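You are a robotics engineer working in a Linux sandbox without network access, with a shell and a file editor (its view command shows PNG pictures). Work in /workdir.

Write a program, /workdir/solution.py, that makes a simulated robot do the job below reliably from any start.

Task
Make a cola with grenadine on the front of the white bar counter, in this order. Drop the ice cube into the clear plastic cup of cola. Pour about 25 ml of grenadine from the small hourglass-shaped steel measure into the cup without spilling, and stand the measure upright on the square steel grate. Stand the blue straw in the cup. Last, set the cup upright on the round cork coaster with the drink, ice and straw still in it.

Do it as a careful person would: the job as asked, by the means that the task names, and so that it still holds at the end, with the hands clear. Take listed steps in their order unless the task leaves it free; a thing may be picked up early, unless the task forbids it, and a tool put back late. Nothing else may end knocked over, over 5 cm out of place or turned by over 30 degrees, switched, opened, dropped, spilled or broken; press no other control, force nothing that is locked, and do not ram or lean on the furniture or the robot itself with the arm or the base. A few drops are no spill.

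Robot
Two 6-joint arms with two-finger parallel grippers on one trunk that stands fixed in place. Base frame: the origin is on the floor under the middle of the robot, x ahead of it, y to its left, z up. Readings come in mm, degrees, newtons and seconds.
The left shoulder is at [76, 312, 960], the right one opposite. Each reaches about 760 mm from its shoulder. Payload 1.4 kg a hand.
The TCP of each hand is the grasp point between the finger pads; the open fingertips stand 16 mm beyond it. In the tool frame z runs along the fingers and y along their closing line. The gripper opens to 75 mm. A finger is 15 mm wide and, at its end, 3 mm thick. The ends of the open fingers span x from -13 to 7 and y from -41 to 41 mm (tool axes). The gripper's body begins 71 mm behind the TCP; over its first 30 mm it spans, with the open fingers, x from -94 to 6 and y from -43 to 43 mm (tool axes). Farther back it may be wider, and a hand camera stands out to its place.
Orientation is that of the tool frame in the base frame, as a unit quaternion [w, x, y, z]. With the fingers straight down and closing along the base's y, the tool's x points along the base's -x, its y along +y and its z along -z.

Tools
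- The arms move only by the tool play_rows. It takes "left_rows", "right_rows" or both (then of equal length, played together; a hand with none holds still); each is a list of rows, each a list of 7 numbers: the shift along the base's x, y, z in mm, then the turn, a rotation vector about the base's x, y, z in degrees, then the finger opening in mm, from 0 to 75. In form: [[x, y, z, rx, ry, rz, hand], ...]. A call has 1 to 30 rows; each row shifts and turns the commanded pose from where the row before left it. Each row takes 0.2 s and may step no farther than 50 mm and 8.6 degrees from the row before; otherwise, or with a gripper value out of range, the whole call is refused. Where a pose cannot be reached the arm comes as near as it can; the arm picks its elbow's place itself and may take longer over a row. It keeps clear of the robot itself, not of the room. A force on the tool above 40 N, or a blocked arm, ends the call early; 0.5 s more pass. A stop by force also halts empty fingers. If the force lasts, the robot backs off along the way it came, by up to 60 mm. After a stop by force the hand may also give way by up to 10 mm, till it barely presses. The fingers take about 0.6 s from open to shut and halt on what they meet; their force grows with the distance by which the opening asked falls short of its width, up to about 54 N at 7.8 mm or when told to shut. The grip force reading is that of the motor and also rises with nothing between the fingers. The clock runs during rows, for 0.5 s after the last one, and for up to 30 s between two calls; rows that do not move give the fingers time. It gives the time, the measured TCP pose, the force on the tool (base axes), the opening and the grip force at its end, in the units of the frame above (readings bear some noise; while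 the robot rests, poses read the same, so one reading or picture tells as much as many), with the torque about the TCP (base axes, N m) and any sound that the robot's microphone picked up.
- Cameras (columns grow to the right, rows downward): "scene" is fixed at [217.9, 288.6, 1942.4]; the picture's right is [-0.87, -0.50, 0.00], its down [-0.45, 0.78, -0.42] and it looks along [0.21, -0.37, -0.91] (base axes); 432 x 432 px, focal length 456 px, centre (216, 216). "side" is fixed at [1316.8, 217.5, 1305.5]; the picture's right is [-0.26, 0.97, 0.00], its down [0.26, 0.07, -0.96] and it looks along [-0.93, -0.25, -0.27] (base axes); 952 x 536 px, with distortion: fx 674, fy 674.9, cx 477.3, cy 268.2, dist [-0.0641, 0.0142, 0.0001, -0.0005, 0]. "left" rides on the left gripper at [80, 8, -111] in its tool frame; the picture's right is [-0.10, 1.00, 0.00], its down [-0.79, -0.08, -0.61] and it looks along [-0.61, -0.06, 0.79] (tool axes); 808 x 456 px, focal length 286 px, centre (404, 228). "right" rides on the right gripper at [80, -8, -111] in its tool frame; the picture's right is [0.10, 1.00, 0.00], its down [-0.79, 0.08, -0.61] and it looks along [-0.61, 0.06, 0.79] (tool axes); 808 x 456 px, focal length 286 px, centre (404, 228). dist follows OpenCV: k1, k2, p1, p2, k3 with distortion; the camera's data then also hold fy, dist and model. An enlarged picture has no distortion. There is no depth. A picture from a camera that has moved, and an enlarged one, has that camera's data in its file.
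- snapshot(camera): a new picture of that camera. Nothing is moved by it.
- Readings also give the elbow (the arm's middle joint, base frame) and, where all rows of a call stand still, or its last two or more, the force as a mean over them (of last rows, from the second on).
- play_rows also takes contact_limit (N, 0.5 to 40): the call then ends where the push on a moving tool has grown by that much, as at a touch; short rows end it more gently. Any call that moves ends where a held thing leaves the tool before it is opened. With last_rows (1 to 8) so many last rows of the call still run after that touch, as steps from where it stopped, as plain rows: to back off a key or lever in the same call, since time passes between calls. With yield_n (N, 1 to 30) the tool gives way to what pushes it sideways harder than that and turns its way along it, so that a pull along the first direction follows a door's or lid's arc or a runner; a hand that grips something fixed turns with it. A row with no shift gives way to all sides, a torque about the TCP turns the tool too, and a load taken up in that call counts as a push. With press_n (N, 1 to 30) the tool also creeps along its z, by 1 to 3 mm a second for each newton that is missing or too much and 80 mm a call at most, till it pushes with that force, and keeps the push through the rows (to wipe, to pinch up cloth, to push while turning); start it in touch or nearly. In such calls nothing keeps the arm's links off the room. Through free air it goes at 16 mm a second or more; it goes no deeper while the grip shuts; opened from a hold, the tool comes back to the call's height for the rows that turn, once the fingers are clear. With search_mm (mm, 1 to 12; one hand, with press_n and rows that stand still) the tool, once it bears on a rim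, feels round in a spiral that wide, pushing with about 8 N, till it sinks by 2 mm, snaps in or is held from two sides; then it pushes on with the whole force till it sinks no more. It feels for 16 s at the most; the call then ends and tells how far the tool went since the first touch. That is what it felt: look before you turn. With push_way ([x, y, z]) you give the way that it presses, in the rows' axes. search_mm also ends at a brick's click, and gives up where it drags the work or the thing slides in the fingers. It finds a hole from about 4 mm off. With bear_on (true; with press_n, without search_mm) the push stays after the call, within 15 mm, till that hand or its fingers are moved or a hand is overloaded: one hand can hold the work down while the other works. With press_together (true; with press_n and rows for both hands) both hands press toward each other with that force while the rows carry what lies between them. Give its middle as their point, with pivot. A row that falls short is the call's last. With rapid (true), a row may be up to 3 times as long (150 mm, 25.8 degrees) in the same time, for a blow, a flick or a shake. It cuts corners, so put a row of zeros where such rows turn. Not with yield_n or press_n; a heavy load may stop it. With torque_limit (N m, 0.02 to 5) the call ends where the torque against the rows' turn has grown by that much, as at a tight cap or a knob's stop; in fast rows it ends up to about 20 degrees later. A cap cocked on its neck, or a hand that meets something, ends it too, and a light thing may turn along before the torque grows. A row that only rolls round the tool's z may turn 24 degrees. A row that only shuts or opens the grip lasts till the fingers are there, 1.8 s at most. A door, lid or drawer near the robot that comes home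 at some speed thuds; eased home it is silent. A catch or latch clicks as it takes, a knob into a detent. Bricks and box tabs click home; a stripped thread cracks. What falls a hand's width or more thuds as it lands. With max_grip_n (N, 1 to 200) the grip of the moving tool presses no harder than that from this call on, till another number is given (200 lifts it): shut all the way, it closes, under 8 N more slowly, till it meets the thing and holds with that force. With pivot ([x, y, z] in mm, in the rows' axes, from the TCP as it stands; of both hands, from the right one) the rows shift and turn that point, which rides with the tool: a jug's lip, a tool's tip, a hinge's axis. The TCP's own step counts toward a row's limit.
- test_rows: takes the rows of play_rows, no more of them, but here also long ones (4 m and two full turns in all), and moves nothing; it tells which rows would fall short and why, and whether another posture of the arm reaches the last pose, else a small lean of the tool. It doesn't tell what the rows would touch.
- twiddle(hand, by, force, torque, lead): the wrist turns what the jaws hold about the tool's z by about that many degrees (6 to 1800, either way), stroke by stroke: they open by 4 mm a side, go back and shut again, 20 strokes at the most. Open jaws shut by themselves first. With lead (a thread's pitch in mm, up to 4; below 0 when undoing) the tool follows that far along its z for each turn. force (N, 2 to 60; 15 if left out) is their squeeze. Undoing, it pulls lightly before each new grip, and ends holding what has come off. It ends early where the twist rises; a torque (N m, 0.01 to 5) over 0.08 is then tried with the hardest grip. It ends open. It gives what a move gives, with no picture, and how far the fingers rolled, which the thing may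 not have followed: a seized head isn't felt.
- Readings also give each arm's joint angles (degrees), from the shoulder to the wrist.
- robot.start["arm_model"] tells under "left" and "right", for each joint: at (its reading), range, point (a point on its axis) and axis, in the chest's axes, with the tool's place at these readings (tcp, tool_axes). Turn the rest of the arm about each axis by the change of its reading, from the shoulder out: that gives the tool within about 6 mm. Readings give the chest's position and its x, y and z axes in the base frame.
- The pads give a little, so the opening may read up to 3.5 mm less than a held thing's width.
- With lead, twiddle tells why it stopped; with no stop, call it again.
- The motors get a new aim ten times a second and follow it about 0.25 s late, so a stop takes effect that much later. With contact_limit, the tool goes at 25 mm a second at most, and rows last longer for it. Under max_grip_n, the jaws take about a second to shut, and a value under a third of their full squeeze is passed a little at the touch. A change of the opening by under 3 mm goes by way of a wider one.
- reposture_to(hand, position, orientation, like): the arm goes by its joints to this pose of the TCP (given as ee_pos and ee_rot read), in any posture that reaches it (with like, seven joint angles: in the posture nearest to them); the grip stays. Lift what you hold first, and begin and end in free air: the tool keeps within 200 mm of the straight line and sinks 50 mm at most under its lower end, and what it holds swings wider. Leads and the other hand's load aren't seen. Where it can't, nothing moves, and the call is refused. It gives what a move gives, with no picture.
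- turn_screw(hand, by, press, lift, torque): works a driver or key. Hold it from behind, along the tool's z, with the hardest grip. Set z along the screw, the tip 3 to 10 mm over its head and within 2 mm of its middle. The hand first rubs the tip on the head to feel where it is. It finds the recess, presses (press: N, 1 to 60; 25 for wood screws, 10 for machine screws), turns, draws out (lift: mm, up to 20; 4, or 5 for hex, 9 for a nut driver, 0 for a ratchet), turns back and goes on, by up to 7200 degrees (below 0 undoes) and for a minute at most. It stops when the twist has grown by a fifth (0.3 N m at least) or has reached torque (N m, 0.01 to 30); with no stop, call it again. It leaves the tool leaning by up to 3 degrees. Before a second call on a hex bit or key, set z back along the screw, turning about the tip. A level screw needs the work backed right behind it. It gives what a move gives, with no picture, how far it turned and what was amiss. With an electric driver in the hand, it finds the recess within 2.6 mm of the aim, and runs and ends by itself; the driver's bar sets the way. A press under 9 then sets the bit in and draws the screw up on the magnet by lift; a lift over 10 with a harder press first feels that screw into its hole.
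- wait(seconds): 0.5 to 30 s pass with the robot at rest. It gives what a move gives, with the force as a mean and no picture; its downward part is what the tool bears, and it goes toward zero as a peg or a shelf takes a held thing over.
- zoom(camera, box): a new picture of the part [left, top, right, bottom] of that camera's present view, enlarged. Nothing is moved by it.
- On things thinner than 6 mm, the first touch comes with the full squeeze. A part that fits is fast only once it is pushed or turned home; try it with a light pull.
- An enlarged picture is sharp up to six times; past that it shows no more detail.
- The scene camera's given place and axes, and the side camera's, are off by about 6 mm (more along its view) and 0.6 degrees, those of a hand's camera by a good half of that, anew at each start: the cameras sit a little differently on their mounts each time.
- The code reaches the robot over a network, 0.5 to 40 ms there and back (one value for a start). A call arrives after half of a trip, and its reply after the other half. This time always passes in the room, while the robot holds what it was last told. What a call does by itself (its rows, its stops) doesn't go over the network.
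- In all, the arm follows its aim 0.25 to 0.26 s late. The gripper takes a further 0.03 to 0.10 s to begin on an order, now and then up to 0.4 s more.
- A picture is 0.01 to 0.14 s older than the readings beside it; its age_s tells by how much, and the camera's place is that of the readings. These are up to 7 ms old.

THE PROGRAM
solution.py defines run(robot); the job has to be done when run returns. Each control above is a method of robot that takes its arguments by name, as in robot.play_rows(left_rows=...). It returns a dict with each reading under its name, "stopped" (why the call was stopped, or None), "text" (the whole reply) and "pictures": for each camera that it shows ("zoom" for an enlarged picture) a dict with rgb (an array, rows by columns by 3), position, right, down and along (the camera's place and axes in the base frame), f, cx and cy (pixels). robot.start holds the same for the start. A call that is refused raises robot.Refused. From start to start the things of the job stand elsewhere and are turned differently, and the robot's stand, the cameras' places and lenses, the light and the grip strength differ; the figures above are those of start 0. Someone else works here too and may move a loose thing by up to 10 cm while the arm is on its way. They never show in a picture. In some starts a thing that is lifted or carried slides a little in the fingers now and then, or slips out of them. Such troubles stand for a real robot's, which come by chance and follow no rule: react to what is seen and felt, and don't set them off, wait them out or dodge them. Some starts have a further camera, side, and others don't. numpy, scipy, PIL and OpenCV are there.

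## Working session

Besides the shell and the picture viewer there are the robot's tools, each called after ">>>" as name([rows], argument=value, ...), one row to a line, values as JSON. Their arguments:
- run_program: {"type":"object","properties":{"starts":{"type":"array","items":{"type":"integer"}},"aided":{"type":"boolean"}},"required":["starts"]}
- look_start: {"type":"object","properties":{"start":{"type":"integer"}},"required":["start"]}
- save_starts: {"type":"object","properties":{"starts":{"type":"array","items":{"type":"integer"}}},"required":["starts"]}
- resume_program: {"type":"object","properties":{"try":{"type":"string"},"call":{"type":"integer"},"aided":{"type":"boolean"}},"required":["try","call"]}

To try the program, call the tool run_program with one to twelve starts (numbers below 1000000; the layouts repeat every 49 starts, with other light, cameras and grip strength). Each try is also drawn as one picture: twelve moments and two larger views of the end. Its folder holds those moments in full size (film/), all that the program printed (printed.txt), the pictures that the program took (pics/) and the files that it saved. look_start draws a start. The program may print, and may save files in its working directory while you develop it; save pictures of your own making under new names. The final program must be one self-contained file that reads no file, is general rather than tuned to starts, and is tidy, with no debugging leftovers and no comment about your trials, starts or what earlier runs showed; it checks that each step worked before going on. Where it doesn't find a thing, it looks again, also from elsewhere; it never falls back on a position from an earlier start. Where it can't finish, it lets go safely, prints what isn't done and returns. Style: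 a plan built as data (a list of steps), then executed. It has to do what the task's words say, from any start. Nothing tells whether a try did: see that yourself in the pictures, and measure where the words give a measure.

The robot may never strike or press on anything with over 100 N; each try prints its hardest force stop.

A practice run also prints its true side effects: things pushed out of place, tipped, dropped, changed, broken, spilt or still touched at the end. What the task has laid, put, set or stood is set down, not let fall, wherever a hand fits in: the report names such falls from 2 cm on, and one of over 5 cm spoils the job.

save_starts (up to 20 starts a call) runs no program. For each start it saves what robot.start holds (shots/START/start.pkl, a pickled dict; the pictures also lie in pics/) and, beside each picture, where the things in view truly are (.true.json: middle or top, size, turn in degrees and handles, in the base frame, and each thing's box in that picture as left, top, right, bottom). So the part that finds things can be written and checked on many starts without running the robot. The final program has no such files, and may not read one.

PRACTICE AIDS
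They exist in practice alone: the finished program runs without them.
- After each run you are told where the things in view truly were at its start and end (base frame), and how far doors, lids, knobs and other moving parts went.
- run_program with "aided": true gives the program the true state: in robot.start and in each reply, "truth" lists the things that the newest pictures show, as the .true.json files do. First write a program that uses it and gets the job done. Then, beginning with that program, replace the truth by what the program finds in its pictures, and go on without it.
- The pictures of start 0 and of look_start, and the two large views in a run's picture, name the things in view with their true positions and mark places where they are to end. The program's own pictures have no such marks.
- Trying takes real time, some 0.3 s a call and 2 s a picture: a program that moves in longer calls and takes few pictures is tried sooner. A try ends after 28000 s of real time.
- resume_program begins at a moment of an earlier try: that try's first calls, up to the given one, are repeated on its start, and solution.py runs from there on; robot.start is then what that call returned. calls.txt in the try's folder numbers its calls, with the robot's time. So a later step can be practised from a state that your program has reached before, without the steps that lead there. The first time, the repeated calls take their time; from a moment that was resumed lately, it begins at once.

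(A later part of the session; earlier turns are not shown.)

```bash
cd /workdir/dev; cat p1_geometry.py p3_calib.py
```

```text
"""Make a cola with grenadine: ice, grenadine, straw, and the cup onto the coaster.

Lengths are in mm and angles in degrees. Poses are 4 x 4 matrices in the base frame,
and most functions take whole stacks of them.
"""
import itertools
from collections.abc import Callable
from contextlib import suppress
from dataclasses import dataclass
from functools import cached_property

import cv2
import numpy as np
from scipy.optimize import least_squares
from scipy.spatial.transform import Rotation

X, Y, Z = range(3)
UP = np.array([0.0, 0.0, 1.0])
SIDES = ("left", "right")
COUNTER = 900.0
RANDOM = np.random.default_rng(0)


class Setback(Exception):
    """A step went wrong in a way that another attempt may mend."""


# ---------------------------------------------------------------- geometry

def about(axis, angle):
    """Turn about a coordinate axis."""
    angle = np.radians(angle)
    pose = np.tile(np.eye(4), np.shape(angle) + (1, 1))
    i, j = (axis + 1) % 3, (axis + 2) % 3
    pose[..., i, i] = pose[..., j, j] = np.cos(angle)
    pose[..., j, i], pose[..., i, j] = np.sin(angle), -np.sin(angle)
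    return pose


def shift(offset):
    pose = np.tile(np.eye(4), np.shape(offset)[:-1] + (1, 1))
    pose[..., :3, 3] = offset
    return pose


def motion(six):
    """Pose from a shift and a rotation vector."""
    six = np.asarray(six, float)
    pose = shift(six[..., :3])
    turns = Rotation.from_rotvec(six[..., 3:].reshape(-1, 3), degrees=True)
    pose[..., :3, :3] = turns.as_matrix().reshape(six.shape[:-1] + (3, 3))
    return pose


def pointing(heading, pitch):
    """The tool's attitude with its fingers level, pointing this way and so far below the horizon."""
    return about(Z, heading) @ about(Y, 90 + pitch)


def place(pose):
    return pose[..., :3, 3]


def apply(pose, points):
    return points @ np.swapaxes(pose[..., :3, :3], -1, -2) + pose[..., None, :3, 3]


def difference(new, old):
    """Shift and rotation vector, in base axes, that lead from old to new."""
    turn = new[..., :3, :3] @ np.swapaxes(old[..., :3, :3], -1, -2)
    vector = Rotation.from_matrix(turn.reshape(-1, 3, 3)).as_rotvec(degrees=True)
    return np.concatenate([place(new) - place(old), vector.reshape(turn.shape[:-1])], -1)


def moved(pose, six):
    """The inverse of difference."""
    result = motion(six) @ pose
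    result[..., :3, 3] = place(pose) + np.asarray(six)[..., :3]
    return result


def length(vector):
    return np.linalg.norm(vector, axis=-1)


def bearing(vector):
    return np.degrees(np.arctan2(vector[..., Y], vector[..., X]))


def grid(*choices):
    """Every combination of some lists of numbers, as one array for each list."""
    return [np.ravel(axis).astype(float) for axis in np.meshgrid(*choices, indexing="ij")]


def vectors(x, y, z):
    return np.stack(np.broadcast_arrays(x, y, z), -1).astype(float)


def climb(score, cover, tries, rounds):
    """The offset that maximises score, found by sampling from a covariance and narrowing it."""
    mean, least = np.zeros(len(cover)), cover / 2500
    for _ in range(rounds):
        offsets = RANDOM.multivariate_normal(mean, cover, tries, check_valid="ignore")
        scores = np.concatenate([score(part) for part in np.array_split(offsets, tries // 400 + 1)])
        best = offsets[np.argsort(-scores)[:max(15, tries // 50)]]
        mean, cover = best.mean(0), 1.4 * np.cov(best.T) + least
    return mean, cover


# -------------------------------------------------------------- kinematics

UPPER_ARM, FOREARM, FOREARM_BEND, WRIST, SHOULDER = 264.0, 252.24, 13.76, 73.9, 20.0
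TOOL = np.array([44.0, 0.0, 166.4])
JOINT_AXES = (Z, Y, Y, Y, X, Z)
JOINT_LOW = np.array([-148.0, -88.0, FOREARM_BEND + 12, -88.0, 2.0, -118.0])
JOINT_HIGH = np.array([173.0, 118.0, 175.0, 88.0, 178.0, 118.0])
LINK_MASSES = ((1, (0, 0, 130), 1.3), (2, (-40, 0, 130), 1.0), (3, (0, 0, 40), 0.45),
               (4, (0, 0, 20), 0.4), (5, (0, 0, 80), 0.7))


def reach_for(out, up):
    """The shoulder's angle and the elbow's bend that bring the wrist to a point; NaN where it is too far."""
    cosine = (out ** 2 + up ** 2 - UPPER_ARM ** 2 - FOREARM ** 2) / (2 * UPPER_ARM * FOREARM)
    bend = np.arccos(np.where(np.abs(cosine) <= 1, cosine, np.nan))
    lag = np.arctan2(FOREARM * np.sin(bend), UPPER_ARM + FOREARM * np.cos(bend))
    return np.degrees(np.arctan2(out, up) - lag), np.degrees(bend)


class Chain:
    """The kinematics of one arm."""

    def __init__(self, side, chest):
        self.mirror = mirror = 1 if side == "right" else -1
        self.signs = np.array([mirror, 1, 1, 1, mirror, mirror])
        self.root = np.asarray(chest, float) + (60, -300 * mirror, 0)

    def frames(self, joints):
        """The frame after each joint, and the tool's."""
        angles = (np.asarray(joints, float) - (0, 0, 0, 0, 90, 0)) * self.signs
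        bend = np.radians(FOREARM_BEND)
        links = (self.root, (SHOULDER, 0, 0), (0, 0, UPPER_ARM),
                 (-FOREARM * np.sin(bend), 0, FOREARM * np.cos(bend)), (0, 0, WRIST), (0, 0, 0))
        frames = [np.eye(4)]
        for index, (link, axis) in enumerate(zip(links, JOINT_AXES)):
            frames.append(frames[-1] @ shift(link) @ about(axis, angles[..., index]))
        return frames[1:] + [frames[-1] @ shift(TOOL)]

    def tool(self, joints):
        return self.frames(joints)[-1]

    def solve(self, pose):
        """Joint angles for a pose of the tool; NaN where it is too far."""
        wrist = place(pose) - pose[..., :3, :3] @ TOOL - self.root
        swing = bearing(wrist)
        local = about(Z, -swing) @ pose
        yaw = np.degrees(np.arcsin(np.clip(-local[..., 1, 2], -1, 1)))
        pitch = np.arctan2(local[..., 0, 2], local[..., 2, 2]) % (2 * np.pi)
        rest = about(X, -yaw) @ about(Y, -np.degrees(pitch)) @ local
        out = length(wrist[..., :2]) - SHOULDER - WRIST * np.sin(pitch)
        up = wrist[..., 2] - WRIST * np.cos(pitch)
        shoulder, bend = reach_for(out, up)
        elbow = bend + FOREARM_BEND
        angles = np.stack([swing, shoulder, elbow, np.degrees(pitch) - shoulder - elbow,
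                           yaw, bearing(rest[..., :2, 0])], -1)
        return angles * self.signs + (0, 0, 0, 0, 90, 0)

    def torques(self, joints):
        """What gravity exerts on each joint, in N m."""
        frames = self.frames(joints)
        torques = np.zeros(np.shape(joints))
        for link, centre, mass in LINK_MASSES:
            point = apply(frames[link], np.array([centre], float))[..., 0, :]
            for joint in range(link + 1):
                moment = np.cross(point - place(frames[joint]), -9.81e-3 * mass * UP)
                torques[..., joint] += (moment * frames[joint][..., :3, JOINT_AXES[joint]]).sum(-1)
        return torques * self.signs


def joint_room(joints):
    """Degrees left to the nearest joint limit; negative where the pose can't be reached."""
    return np.nan_to_num(np.minimum(joints - JOINT_LOW, JOINT_HIGH - joints).min(-1), nan=-99)


# ------------------------------------------------------------- calibration

# Sections of a finger in the tool frame: z, least x, thickness. Its straight edge is at x = 7.
FINGER = np.array([(16, -5, 3), (4, -15, 6), (-17, -35, 13), (-35, -55, 22), (-50, -90, 33), (-71, -94, 33)])
PALM = block((100, 90, 50)) + (-44, 0, -111)
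TIP_EDGE = np.array([(-9.7, 37.5, 8.4), (-3.7, 37.5, 16.2), (7, 37.5, 16), (7, 40.4, 15.5), (7, 43.1, 1)])
TIPS = Shape("open fingertips", (), (TIP_EDGE, TIP_EDGE * (1, -1, 1)))
FLAT_DEPTH = 380.0      # of the plain band along the counter's front


def finger(opening, side, slack=0.0):
    """Corners of the finger on the tool's +y (side 1) or -y (side -1)."""
    return np.array([(x, side * (opening / 2 + y), z + slack) for z, least, thickness in FINGER
                     for x in (least - slack, 7 + slack) for y in (-slack, thickness + slack)])


@dataclass
class Sighting:
    """Where a hand's camera truly was, as told by the counter's pattern."""
    joints: np.ndarray
    pose: np.ndarray
    weights: np.ndarray     # whitens an error of pose
    scene: np.ndarray       # the pose of the scene camera that was assumed
    coupling: np.ndarray    # how pose would change with that


class Landmarks:
    """The things, and the marks printed on the counter, by which a hand's camera is located."""
    SPREAD = np.array([9.0, 9.0, 7.0, 3.0, 3.0, 3.0])

    def __init__(self, scene, things):
        self.scene = scene
        vacant = scene.free.copy()
        for shape, pose in things.items():
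            scene.cover(apply(pose, shape.cloud), vacant)
        grey = scene.logs.mean(2)
        groove = blur(grey, 3) - blur(grey, 0.9)
        field = scene.field(1)
        rows, columns = np.nonzero((groove > 0.04) & (length(field) > 0.4) & cv2.erode(vacant, np.ones((25, 25))))
        pixels = np.c_[columns, rows].astype(float)
        angles = np.arctan2(field[rows, columns, 1], field[rows, columns, 0]) / 2
        points = scene.onto(pixels, COUNTER)
        directions = scene.onto(pixels + np.c_[np.cos(angles), np.sin(angles)], COUNTER) - points
        front = min(apply(pose, shape.cloud)[:, X].min() for shape, pose in things.items())
        chosen = np.flatnonzero((points[:, X] > front + 10) & (points[:, X] < front + FLAT_DEPTH))
        chosen = RANDOM.permutation(chosen)[:900]
        self.marks = points[chosen], directions[chosen] / length(directions[chosen])[:, None]

    def visible(self, view, things):
        """Points and directions of the edges that a view should show."""
        parts = [self.marks] + [(apply(pose, points), directions @ pose[:3, :3].T) for shape, pose in things.items()
                                for points, directions in [shape.outline(view, pose)]]
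        points, directions = (np.vstack(part) for part in zip(*parts))
        rays = points - place(view.pose)
        shown = (sample(view.free, view.project(points)[None], cv2.INTER_NEAREST)[0] > 0) & (length(rays) < 650)
        shown &= RANDOM.random(len(points)) < (300 / length(rays)) ** 1.5
        return points[shown], directions[shown]

    def locate(self, view, things, doubt):
        """The true pose of a hand's view, its weights and its coupling; None if the match is poor."""
        spread, start = self.SPREAD * doubt, view.pose
        cover = np.diag(spread ** 2)
        for sigma, tries in ((7, 3000), (3, 1000), (1.5, 400), (1, 300)):
            points, directions = outline = self.visible(view, things)
            if len(points) < 100:
                return None
            drift = difference(view.pose, start)

            def score(offsets):
                worlds = view.pose @ np.linalg.inv(moved(view.pose, offsets))
                return view.agreement(outline, worlds, sigma) - 0.002 * (((offsets + drift) / spread) ** 2).sum(1)

            offset, cover = climb(score, cover, tries, 5)
            cover += np.diag(self.SPREAD * 0.012 * sigma) ** 2
            view.pose = moved(view.pose, offset)
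        view.score = view.agreement(outline, np.eye(4)[None], 1)[0]
        if view.score < 0.3:
            return None
        pixels = view.project(points)
        normals = (view.project(points + directions) - pixels)[:, ::-1] * (1, -1)
        normals /= length(normals)[:, None] + 1e-6
        steps, source = np.eye(6) / 100, self.scene.project(points)
        own = view.project(points, moved(view.pose, steps))
        lent = np.array([view.project(self.scene.onto(source, points[:, Z], pose))
                         for pose in moved(self.scene.pose, steps)])
        own, lent = (100 * ((shifted - pixels) * normals).sum(2).T for shifted in (own, lent))
        coupling = -np.linalg.lstsq(own, lent, rcond=1e-4)[0]
        cover = np.linalg.inv(own.T @ own / 25 + np.diag(self.SPREAD ** -2)) + np.diag([0.6] * 3 + [0.1] * 3) ** 2
        return view.pose, np.linalg.cholesky(np.linalg.inv(cover)).T, coupling


class ArmModel:
    """How an arm truly stands at given readings: joint offsets, sag, and the seats of its root and camera."""
    OFFSETS, SAG, ROOT, SEAT = slice(0, 6), slice(6, 12), slice(12, 15), slice(15, 21)
    USUAL = np.array([0] * 6 + [0, 0.04, 0.05, 0.5, 0.6, 0.3] + [0] * 9, float)
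    DOUBT = np.array([0.7, 1, 1, 2.5, 2.5, 2.5, 0.01, 0.05, 0.05, 0.3, 0.3, 0.1, 7, 4, 3, 3, 3, 4, 0.35, 0.35, 0.35])

    def __init__(self, side, chest, mount):
        self.chain = Chain(side, chest)
        self.root, self.mount = self.chain.root, mount
        self.tips = None        # where the fingertips seem to be from the camera's stated seat
        self.sightings, self.misfits = [], np.zeros((0, 6))
        self.adopt(self.USUAL)

    def adopt(self, values):
        self.values, self.chain.root = values, self.root + values[self.ROOT]
        self.seat = self.mount @ motion(values[self.SEAT])

    def error(self, torques):
        return self.values[self.OFFSETS] + self.values[self.SAG] * torques

    def true_joints(self, readings):
        return readings + self.error(self.chain.torques(readings))

    def readings(self, joints):
        return joints - self.error(self.chain.torques(joints - self.values[self.OFFSETS]))

    def is_sure(self):
        return (length(self.misfits) < 6).sum() >= 5

    def tip_error(self):
        middle = np.array([[0.0, 0.0, 16.0]])
        return (apply(self.seat @ np.linalg.inv(self.mount) @ self.tips, middle) - middle)[0]


def calibrate(models, stated):
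    """Fit the arms to their sightings; gives the true pose of the scene camera for its stated one."""
    seen = [model for model in models if model.sightings]
    stacks = [[np.array(column) for column in zip(*(
        (one.joints, model.chain.torques(one.joints), one.pose, one.weights, one.coupling,
         difference(one.scene, stated)) for one in model.sightings))] for model in seen]

    def misfit(values):
        parts = [values[:6] / (6, 6, 12, 0.6, 0.6, 0.6)]
        for model, own, stack in zip(seen, values[6:].reshape(len(seen), -1), stacks):
            joints, torques, poses, weights, couplings, assumed = stack
            model.adopt(own)
            errors = difference(model.chain.tool(joints + model.error(torques)) @ model.seat, poses)
            errors -= np.einsum("nij,nj->ni", couplings, values[:6] - assumed)
            model.misfits = np.einsum("nij,nj->ni", weights, errors)
            parts += [model.misfits.ravel(), (own - model.USUAL) / model.DOUBT]
            if model.tips is not None:
                parts.append(model.tip_error() / 0.4)
        return np.concatenate(parts)

    values = np.concatenate([np.zeros(6)] + [model.values for model in seen])
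    for loss, scale in (("soft_l1", 2), ("cauchy", 3)):
        values = least_squares(misfit, values, loss=loss, f_scale=scale, ftol=1e-4).x
    misfit(values)
    return moved(stated, values[:6])
```

```bash
cd /workdir/dev; cat p4_arm.py p5_bar.py
```

```text
# -------------------------------------------------------------------- arms

OPEN, FULL_SQUEEZE = 75.0, 200
PARK = np.array([-60.0, -10.0, 100.0, 45.0, 90.0, 0.0])
FRICTION = np.array([0.21, 0.16, 0.05, 0.16, 0.3, 0.25])     # how far each joint trails its command,
LOAD_FRICTION = np.array([0, 0.06, 0.04, 0.04, 0, 0])        # and how much more for each N m on it
PLAY = np.array([0.09, 0.04, 0.0, 0.03, 0.08, 0.02])         # how far each link trails its motor
STRETCHED = 470.0                                            # from the shoulder to the wrist
QUICK, STEADY, GENTLE = (32, 5.0), (16, 3.0), (7, 2.0)       # mm and degrees a row


def finger_probes(opening):
    points = []
    for z in (16, 10, 4, -3, -10, -18, -27, -38, -50, -66):
        least, thickness = (np.interp(-z, -FINGER[:, 0], FINGER[:, column]) for column in (1, 2))
        points += [(x, side * (opening / 2 + y), z) for x in np.linspace(least, 7, min(5, int((7 - least) / 8) + 2))
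                   for y in ((0, thickness) if z < 5 else (thickness / 2,)) for side in (1, -1)]
    return np.array(points)


def raised(joints, height):
    """Move the hand straight up by so many mm. An arm that is nearly stretched swings up instead."""
    shoulder, bend = np.radians(joints[..., 1]), np.radians(joints[..., 2] - FOREARM_BEND)
    out = UPPER_ARM * np.sin(shoulder) + FOREARM * np.sin(shoulder + bend)
    up = UPPER_ARM * np.cos(shoulder) + FOREARM * np.cos(shoulder + bend)
    longest = np.maximum(np.hypot(out, up), STRETCHED)
    out = np.minimum(out, np.sqrt(np.maximum(longest ** 2 - (up + height) ** 2, 0)))
    turns = np.subtract(reach_for(out, up + height), np.degrees([shoulder + 0 * out, bend + 0 * out]))
    return joints + np.moveaxis(turns, 0, -1) @ np.array([(0, 1, 0, -1, 0, 0), (0, 0, 1, -1, 0, 0)])


def between(first, last, count):
    """Poses on the straight way from one pose to another."""
    return moved(first, np.linspace(0, 1, count)[:, None] * difference(last, first))


class Arm:
    """One arm, steered in true coordinates although its joints are soft and its readings are off."""

    def __init__(self, robot, side):
        self.robot, self.side = robot, side
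        start = robot.start
        self.nominal = Chain(side, start["chest position"])
        self.take(start)
        self.aim = self.stated      # the commanded pose
        self.lead = np.zeros(6)     # how far the command is ahead, to overcome friction
        self.droop = np.zeros(6)    # how far the joints have lately come to rest off their goals
        mount = np.linalg.inv(self.stated) @ camera_pose(start["pictures"][side])
        self.model = ArmModel(side, start["chest position"], mount)
        self.chain = self.model.chain
        self.frame = [0, 0, *start["pictures"][side]["rgb"].shape[1::-1]]
        self.opening = OPEN
        self.grasp = None           # by which something is held,
        self.hold = None            # its pose in the tool frame,
        self.first_hold = None      # and that pose before it could slide
        across = mount[Y, 3]
        self.balls = np.array([(x, y, -88, 19) for x in (-76, -44, -12) for y in (-28, 0, 28)]
                              + [(-44, 0, z, 34) for z in (-115, -140)]
                              + [(x, across, -126, 8) for x in (5, 25, 45, 65)] + [(88, across, -122, 16)])

    def take(self, reply):
        self.reading = np.delete(reply[f"{self.side}_joint angles"], 2)
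        self.width = reply[f"{self.side}_gripper_width"]
        self.stated = shift(reply[f"{self.side}_ee_pos"])
        self.stated[:3, :3] = Rotation.from_quat(np.roll(reply[f"{self.side}_ee_rot"], -1)).as_matrix()

    @property
    def held(self):
        return self.grasp and self.grasp.shape

    @property
    def links(self):
        return self.reading - PLAY * np.tanh(self.lead / 0.1)

    @property
    def joints(self):
        return self.model.true_joints(self.links)

    @property
    def tool(self):
        return self.chain.tool(self.joints)

    def body(self, joints):
        """Centres and radii of balls that fill the arm and the hand, less the fingers."""
        frames = self.chain.frames(joints)
        shoulder, elbow, wrist, hand = (place(frame) for frame in frames[1:5])
        links = [elbow + share * (end - elbow) for end in (shoulder, wrist) for share in (0.2, 0.4, 0.6, 0.8)]
        centres = np.concatenate([apply(frames[-1], self.balls[:, :3]),
                                  np.stack(links + [elbow, wrist, hand], -2)], -2)
        return centres, np.r_[self.balls[:, 3], [34] * 8, 45, 48, 48]

    def clearance(self, joints, things, opening, held=None, hold=None):
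        """The least gap to the counter and the things. The fingertips may come down to the counter."""
        tools = self.chain.tool(joints)
        centres, radii = self.body(joints)
        fingers = apply(tools, finger_probes(opening))
        gaps = [(centres[..., Z] - radii).min(-1) - COUNTER, 4 * (fingers[..., Z].min(-1) - COUNTER) + 8]
        parts = [centres, fingers] + ([apply(tools @ hold, held.probes)] if held else [])
        if held:
            gaps.append(parts[-1][..., Z].min(-1) - COUNTER)
        points = np.concatenate(parts, -2).astype(np.float32)
        radii = np.pad(radii, (0, points.shape[-2] - len(radii)))
        for shape, pose in things.items():
            gaps.append((shape.distance(apply(np.linalg.inv(pose).astype(np.float32), points)) - radii).min(-1))
        return np.min(gaps, 0)

    def room(self, joints):
        return joint_room(joints - self.model.values[ArmModel.OFFSETS])

    def route(self, goal, things, leeway):
        """A way to a set of joint angles with that leeway, else the freest, or None. A drink stays upright."""
        def gap(joints):
            return self.clearance(joints, things, self.opening, self.held, self.hold)

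        start, best, widest = self.joints, None, -leeway
        ends, spots = gap(np.array([start, goal])) - 3, place(self.chain.tool([start, goal]))
        for rises in sorted(itertools.product((0, 25, 50, 85, 130, 190), repeat=2), key=sum):
            first, last = raised(start, np.linspace(0, rises[0], 6)), raised(goal, np.linspace(rises[1], 0, 6))
            across = np.linspace(first[-1], last[0], 24)
            if self.held in (MEASURE, CUP):
                tools = self.chain.tool(across)
                level = between(tools[0], tools[-1], len(tools))
                level[:, :3, 3] = place(tools) + (level - tools)[:, :3, :3] @ TOOL
                across = self.chain.solve(level)
            path = np.vstack([first, across, last])
            if self.room(path).min() > min(1, self.room(start) - 1):
                gaps, away = gap(path), length(place(self.chain.tool(path))[:, None] - spots)
                margin = (gaps - np.minimum(leeway, (ends + 0.15 * away).min(1))).min()
                if margin >= 0:
                    return path
                if margin > widest and gaps.min() > min(0, *ends):
                    best, widest = path, margin + 1
        return best

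    def play(self, aims, **options):
        """Send the command through these poses, one a row. Gives what cut the call short, if anything."""
        steps = difference(aims, np.concatenate([self.aim[None], aims[:-1]]))
        rows = [[*map(float, step), float(self.opening)] for step in steps]
        reply = self.robot.play_rows(**{f"{self.side}_rows": rows}, **options)
        self.take(reply)
        self.aim = aims[-1]
        trouble = reply["stopped"] or next((key for key in reply if "out of reach" in key), None)
        if trouble:
            self.resume()
        return trouble

    def resume(self):
        """After a stop the command is unknown: set it to where the hand is."""
        self.aim, self.lead, self.droop = self.stated, np.zeros(6), np.zeros(6)
        turn = np.roll(Rotation.from_matrix(self.aim[:3, :3]).as_quat(), 1)
        with suppress(self.robot.Refused):
            self.take(self.robot.reposture_to(hand=self.side, position=place(self.aim).tolist(),
                                              orientation=turn.tolist(), like=np.insert(self.reading, 2, 0).tolist()))

    def steer(self, waypoints, learn=0.5):
        """Go through true joint angles, one set a row, with the command ahead by the friction."""
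        readings, torques = self.model.readings(waypoints), self.chain.torques(waypoints)
        changes, commands = np.diff(np.vstack([self.links, readings]), axis=0), []
        for reading, change, friction in zip(readings, changes, FRICTION + LOAD_FRICTION * np.abs(torques)):
            self.lead = np.clip(self.lead + 4 * change, -friction, friction)
            commands.append(reading + self.lead + PLAY * np.tanh(self.lead / 0.1) - self.droop)
        aims = [self.aim]
        for aim in self.nominal.tool(np.clip(commands - 0.013 * torques, JOINT_LOW - 1, JOINT_HIGH + 1)):
            step = difference(aim, aims[-1])
            aims += list(between(aims[-1], aim, 2 + int(max(length(step[:3]) / 49, length(step[3:]) / 8.5)))[1:])
        for first in range(1, len(aims), 30):
            if trouble := self.play(np.array(aims[first:first + 30])):
                raise Setback(f"the {self.side} arm was stopped ({trouble})")
        self.droop = np.clip(self.droop + learn * (self.links - readings[-1]), -1.5, 1.5)
        if self.grasp and not self.grasp.holds(self.width):
            raise Setback(f"the {self.held.name} has slipped from the fingers")

    def follow(self, path, pace):
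        """Run along a path of true joint angles, easing in and out."""
        path = np.vstack([self.joints, path])
        tools = self.chain.tool(path)
        steps = difference(tools[1:], tools[:-1])
        rows = np.r_[0, np.cumsum(np.max([length(steps[:, :3]) / pace[0], length(steps[:, 3:]) / pace[1],
                                          np.abs(np.diff(path, axis=0)).max(1) / 8], 0) + 1e-6)]
        calls = int(rows[-1] / 25) + 1
        count = int(rows[-1] / calls) + 4
        speeds = np.minimum(np.minimum(np.arange(count), np.arange(count)[::-1]) + 0.5, 3)
        for call in range(calls):
            stations = (call + np.cumsum(speeds) / speeds.sum()) * rows[-1] / calls
            self.steer(np.column_stack([np.interp(stations, rows, column) for column in path.T]))

    def settle(self, joints, tolerance=2.2):
        """Take up what the hand has fallen short by."""
        for _ in range(4):
            if length(place(self.tool) - place(self.chain.tool(joints))) > tolerance:
                self.steer(joints[None], learn=0.3)

    def travel(self, goal, things, leeway=22):
        path = self.route(goal, things, leeway)
        if path is None:
            raise Setback(f"the {self.side} arm has no free way")
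        self.follow(path, STEADY if self.held in (MEASURE, CUP) else QUICK)

    def lower(self, joints, press=4.5):
        """Come down onto a pose, and past it if need be, till the hand is borne so many mm above its command."""
        self.follow(raised(joints, 7)[None], GENTLE)
        self.settle(raised(joints, 7), 3)
        goal = self.chain.tool(joints)[Z, 3]
        for height in np.arange(2.0, -26, -3):
            self.steer(raised(joints, height)[None], learn=0)
            if self.tool[Z, 3] - goal - height > press:
                return
        raise Setback(f"the {self.side} hand feels nothing below it")

    def withdraw(self, things):
        """Take the empty hand back or up, whichever is freer."""
        steps = np.arange(6.0, 61, 6)
        backs = [self.chain.solve(self.tool @ shift(vectors(0, 0, -share * steps))) for share in (1, 0.7, 0)]
        paths = np.array([raised(back, share * steps) for back, share in zip(backs, (0.1, 0.7, 1))])
        paths = paths[self.room(paths).min(1) > min(0, self.room(self.joints) - 1)]
        if len(paths):
            gaps = np.minimum(self.clearance(paths, things, self.opening), 15)
            self.follow(paths[np.argmax(gaps.mean(1) + gaps.min(1))], STEADY)

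    def grip(self, opening, force=FULL_SQUEEZE):
        self.opening = opening
        for _ in range(2):
            if not self.play(np.array([self.aim] * (1 if opening else 4)), max_grip_n=force):
                return

    def hide(self, view):
        """Mark in a view what this arm covers."""
        for side in (1, -1):
            view.cover(apply(self.tool, finger(self.width, side, 2)), view.free)
        view.cover(apply(self.tool, PALM), view.free)
        if length(place(view.pose) - place(self.tool)) > 200:
            for centre, radius in zip(*self.body(self.joints)):
                view.cover(centre + cone((0.8, -1), (1.2, 0), (0.8, 1)) * radius, view.free)

    def picture(self, box=None):
        return self.robot.zoom(camera=self.side, box=box or self.frame)["pictures"]["zoom"]

    def look(self):
        view = View(self.picture(), self.tool @ self.model.seat)
        self.hide(view)
        return view

    def sight_tips(self):
        """Find the open fingertips in the hand's picture, which tells how the camera sits."""
        blank = View(self.robot.start["pictures"][self.side], self.model.mount)
        pixels = blank.project(np.vstack(TIPS.lines))
        view = View(self.picture([*map(int, pixels.min(0) - 30), *map(int, pixels.max(0) + 30)]), self.model.mount)
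        tips, score = fit([view], TIPS, np.eye(4), (4, 3, 4, 0, 0, 0))
        if score > 0.6:
            self.model.tips = tips


# ---------------------------------------------------------------- the scene

class Bar:
    """The robot's arms and what it knows of the things on the counter."""
    SEARCH_ORDER = (COASTER, CUP, MEASURE, GRATE, STRAW, ICE)
    LEAST_SCORE = {COASTER: 0.45, CUP: 0.4, MEASURE: 0.4, GRATE: 0.42, STRAW: 0.6, ICE: 0.5}
    LEAST_HAND_SCORE = {COASTER: 0.35, CUP: 0.3, MEASURE: 0.3, GRATE: 0.35, STRAW: 0.4, ICE: 0.38}
    WANDER = {shape: (3, 3, 0, 0, 0, turn)      # how far a second look may correct a thing
              for shape, turn in {COASTER: 0, CUP: 0, MEASURE: 0, GRATE: 1.5, STRAW: 1.5, ICE: 6}.items()}

    def __init__(self, robot):
        self.robot = robot
        self.arms = [Arm(robot, side) for side in SIDES]
        self.overview = View(robot.start["pictures"]["scene"], camera_pose(robot.start["pictures"]["scene"]))
        self.stated = self.overview.pose
        self.things = {}
        self.loose = list(self.SEARCH_ORDER)        # what is to be found on the bare counter
        self.doubted = set()                        # what seemed to have moved since the last survey
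        self.trusted = set()                        # what seemed so, but hadn't
        self.tried = []                             # where a hand has reached for the ice cube
        self.landmarks = None

    def without(self, *shapes):
        return {shape: pose for shape, pose in self.things.items() if shape not in shapes}

    def scene_view(self, picture):
        view = View(picture, self.overview.pose)
        for arm in self.arms:
            arm.hide(view)
        return view

    def zoom(self, box):
        return self.robot.zoom(camera="scene", box=[int(edge) for edge in box])["pictures"]["zoom"]

    def close_up(self, points):
        """An enlarged view of the scene camera that takes in these points."""
        pixels, size = self.overview.project(points), len(self.overview.rgb)
        side = int(np.clip(np.ptp(pixels, axis=0).max() + 24, size / 6, size))
        corner = np.clip((pixels.min(0) + pixels.max(0) - side) // 2, 0, size - side)
        return self.scene_view(self.zoom([*corner, *(corner + side)]))

    def mosaic(self):
        size = len(self.overview.rgb) // 3
        tiles = [[self.zoom(size * np.array([column, row, column + 1, row + 1])) for column in range(3)]
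                 for row in range(3)]
        rgb = np.vstack([np.hstack([tile["rgb"] for tile in row]) for row in tiles])
        return self.scene_view({**tiles[0][0], "rgb": rgb})

    def park(self, swing=0):
        """Take the arms out of the scene camera's way. A drink stays upright."""
        for arm in self.arms:
            goal = PARK + (swing, 0, 0, 0, 0, 0)
            if arm.held in (MEASURE, CUP):
                pitch = arm.joints[1:4].sum()
                goal[1] += max(0, pitch - 165)
                goal[3:] = pitch - goal[1:3].sum(), *arm.joints[4:]
            if np.abs(arm.joints - goal).max() > 8:
                arm.travel(goal, self.things)

    def unfold(self):
        """Take the hands up past the counter's edge, and out of the scene camera's way."""
        for arm in self.arms:
            tool = arm.tool
            path = arm.chain.solve(between(tool, shift(UP * max(0, 1010 - tool[Z, 3])) @ tool, 8))
            arm.follow(np.clip(path, JOINT_LOW + 5, JOINT_HIGH - 5), QUICK)
            arm.follow(np.linspace(arm.joints, PARK, 20), QUICK)

    def arms_are_raised(self):
        return all(np.abs(arm.joints - PARK).max() < 8 for arm in self.arms)

    def things_are_found(self):
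        return all(shape in self.things for shape in self.loose)

    def spot(self, top, shape, others):
        """The likeliest pose of a shape, and how well it fits there. Close-ups decide between near rivals."""
        guesses, rivals = list(top.guesses(shape, others)), []
        if shape in self.things:
            guesses.append((self.things[shape], guesses[-1][1]))
        for guess, likeness in guesses:
            pose, score = top.match(shape, guess)
            failures = sum(shape is ICE and length(place(pose) - spot) < 20 for spot in self.tried)
            rivals.append((score + 0.5 * likeness - 0.2 * failures, pose, score))
        rivals.sort(key=lambda rival: -rival[0])
        rivals = [rival for rival in rivals if rival[0] > rivals[0][0] - 0.35]
        if all(length(place(pose) - place(rivals[0][1])) < 20 for _, pose, _ in rivals):
            return rivals[0][1:]
        rivals = [(worth, *fit([self.close_up(apply(pose, shape.cloud))], shape, pose, self.WANDER[shape]))
                  for worth, pose, _ in rivals]
        return max(rivals, key=lambda rival: rival[0] + rival[2])[1:]

    def survey(self):
        """Find everything that lies on the counter; with the arms elsewhere if something doesn't show."""
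        for swing, strictness in ((0, 1), (-25, 0.85), (25, 0.7)):
            self.park(swing)
            view = self.mosaic()
            top, found = TopView(view), self.without(*self.loose)
            for shape in sorted(self.loose, key=self.SEARCH_ORDER.index):
                found[shape], score = self.spot(top, shape, found)
                if score < strictness * self.LEAST_SCORE[shape]:
                    break
            else:
                self.trusted = {shape for shape in self.doubted | self.trusted if shape in self.things
                                and length(place(found[shape]) - place(self.things[shape])) < 8}
                self.things, self.doubted, self.landmarks = found, set(), Landmarks(view, found)
                return
        raise Setback(f"the {shape.name} is not to be seen")

    def refit(self, shape, view=None, farthest=12):
        """Match a standing thing to a hand's view, or else to a close-up. Tells whether it is still there."""
        old, least = self.things[shape], (self.LEAST_HAND_SCORE if view else self.LEAST_SCORE)[shape]
        view = view or self.close_up(apply(old, shape.cloud))
        pose, score = fit([view], shape, old, self.WANDER[shape])
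        if score < least or length(place(pose) - place(old)) > farthest:
            return False
        # A view from low down tells the thing's bearing, but hardly its distance or its turn.
        ray = place(old) - place(view.pose)
        steepness, way = min(1, 1.5 * (ray[Z] / length(ray)) ** 2), ray[:2] / length(ray[:2])
        change = difference(pose, old) * (1, 1, 1, 1, 1, steepness)
        change[:2] -= (1 - steepness) * (change[:2] @ way) * way
        self.things[shape] = moved(old, change)
        return True

    def watch(self, shape, view=None):
        """Make sure that a thing hasn't been moved."""
        if not (self.refit(shape, view) or shape in self.trusted):
            self.doubted.add(shape)
            raise Setback(f"the {shape.name} is not where it was")

    def step_aside(self, arm, shape):
        """Swing an arm just out of the scene camera's line to a thing."""
        joints = arm.joints + np.outer(sorted(range(-44, 45, 4), key=abs), (1, 0, 0, 0, 0, 0))
        centres, radii = arm.body(joints)
        ray = place(self.overview.pose) - place(self.things[shape])
        gaps = length(np.cross(centres - place(self.things[shape]), ray / length(ray))) - radii
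        free = (gaps.min(1) > 80) & (arm.clearance(joints, self.things, arm.opening, arm.held, arm.hold) > 10)
        if free.any():
            arm.travel(joints[np.argmax(free)], self.things)
        else:
            self.park()

    def sight(self, arm, view, doubt=0.3):
        """Improve the calibration with a picture from a hand, and set that view's pose right."""
        located = self.landmarks.locate(view, self.things, doubt)
        if located:
            arm.model.sightings.append(Sighting(arm.links, *located[:2], self.overview.pose, located[2]))
            pose = calibrate([one.model for one in self.arms], self.stated)

            def corrected(points):
                return self.overview.onto(self.overview.project(points), points[:, Z], pose)

            for shape, old in self.things.items():
                middle = apply(old, shape.cloud).mean(0, keepdims=True)
                self.things[shape] = shift((corrected(middle) - middle)[0]) @ old
            self.landmarks.marks = corrected(self.landmarks.marks[0]), self.landmarks.marks[1]
            self.overview.pose = self.landmarks.scene.pose = pose
        view.pose = arm.tool @ arm.model.seat

    def viewpoints(self, arm, count):
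        """Postures, as unlike as can be, from which a hand's camera sees much of the things."""
        spots = np.array([place(pose) for pose in self.things.values()])
        draw = RANDOM.uniform((360, -600, 1060, -50, 25, -70), (760, 600, 1150, 50, 85, 70), (4000, 6))
        headings = bearing(draw[:, :3] - arm.chain.root) + draw[:, 3]
        tools = shift(draw[:, :3]) @ pointing(headings, draw[:, 4]) @ about(Z, draw[:, 5])
        joints = arm.chain.solve(tools)
        tools, joints = tools[arm.room(joints) > 8], joints[arm.room(joints) > 8]
        blank = View(self.robot.start["pictures"][arm.side], arm.model.seat)
        for side in (1, -1):
            blank.cover(finger(OPEN, side, 4), blank.free)
        blank.cover(PALM, blank.free)
        local = apply(np.linalg.inv(tools), spots + 20 * UP)
        shown = sample(cv2.erode(blank.free, np.ones((21, 21)), borderValue=0), blank.project(local), cv2.INTER_NEAREST)
        worth = (shown * np.minimum(1, 300 / length(local - place(arm.model.seat)))).sum(1)
        worth *= arm.clearance(joints, self.things, OPEN) > 45
        novelty = np.full(len(joints), 60.0)
        for _ in range(count):
            chosen = joints[np.argmax(worth * novelty)]
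            novelty = np.minimum(novelty, length(joints - chosen))
            yield chosen

    def calibrate_arms(self):
        for arm in self.arms:
            for joints in self.viewpoints(arm, 10):
                if arm.model.is_sure():
                    break
                arm.travel(joints, self.things, leeway=40)
                if arm.model.tips is None:
                    arm.sight_tips()
                self.sight(arm, arm.look(), 1 if len(arm.model.sightings) < 2 else 0.5)
            self.park()

    def arms_are_calibrated(self):
        return all(arm.model.is_sure() for arm in self.arms)
```

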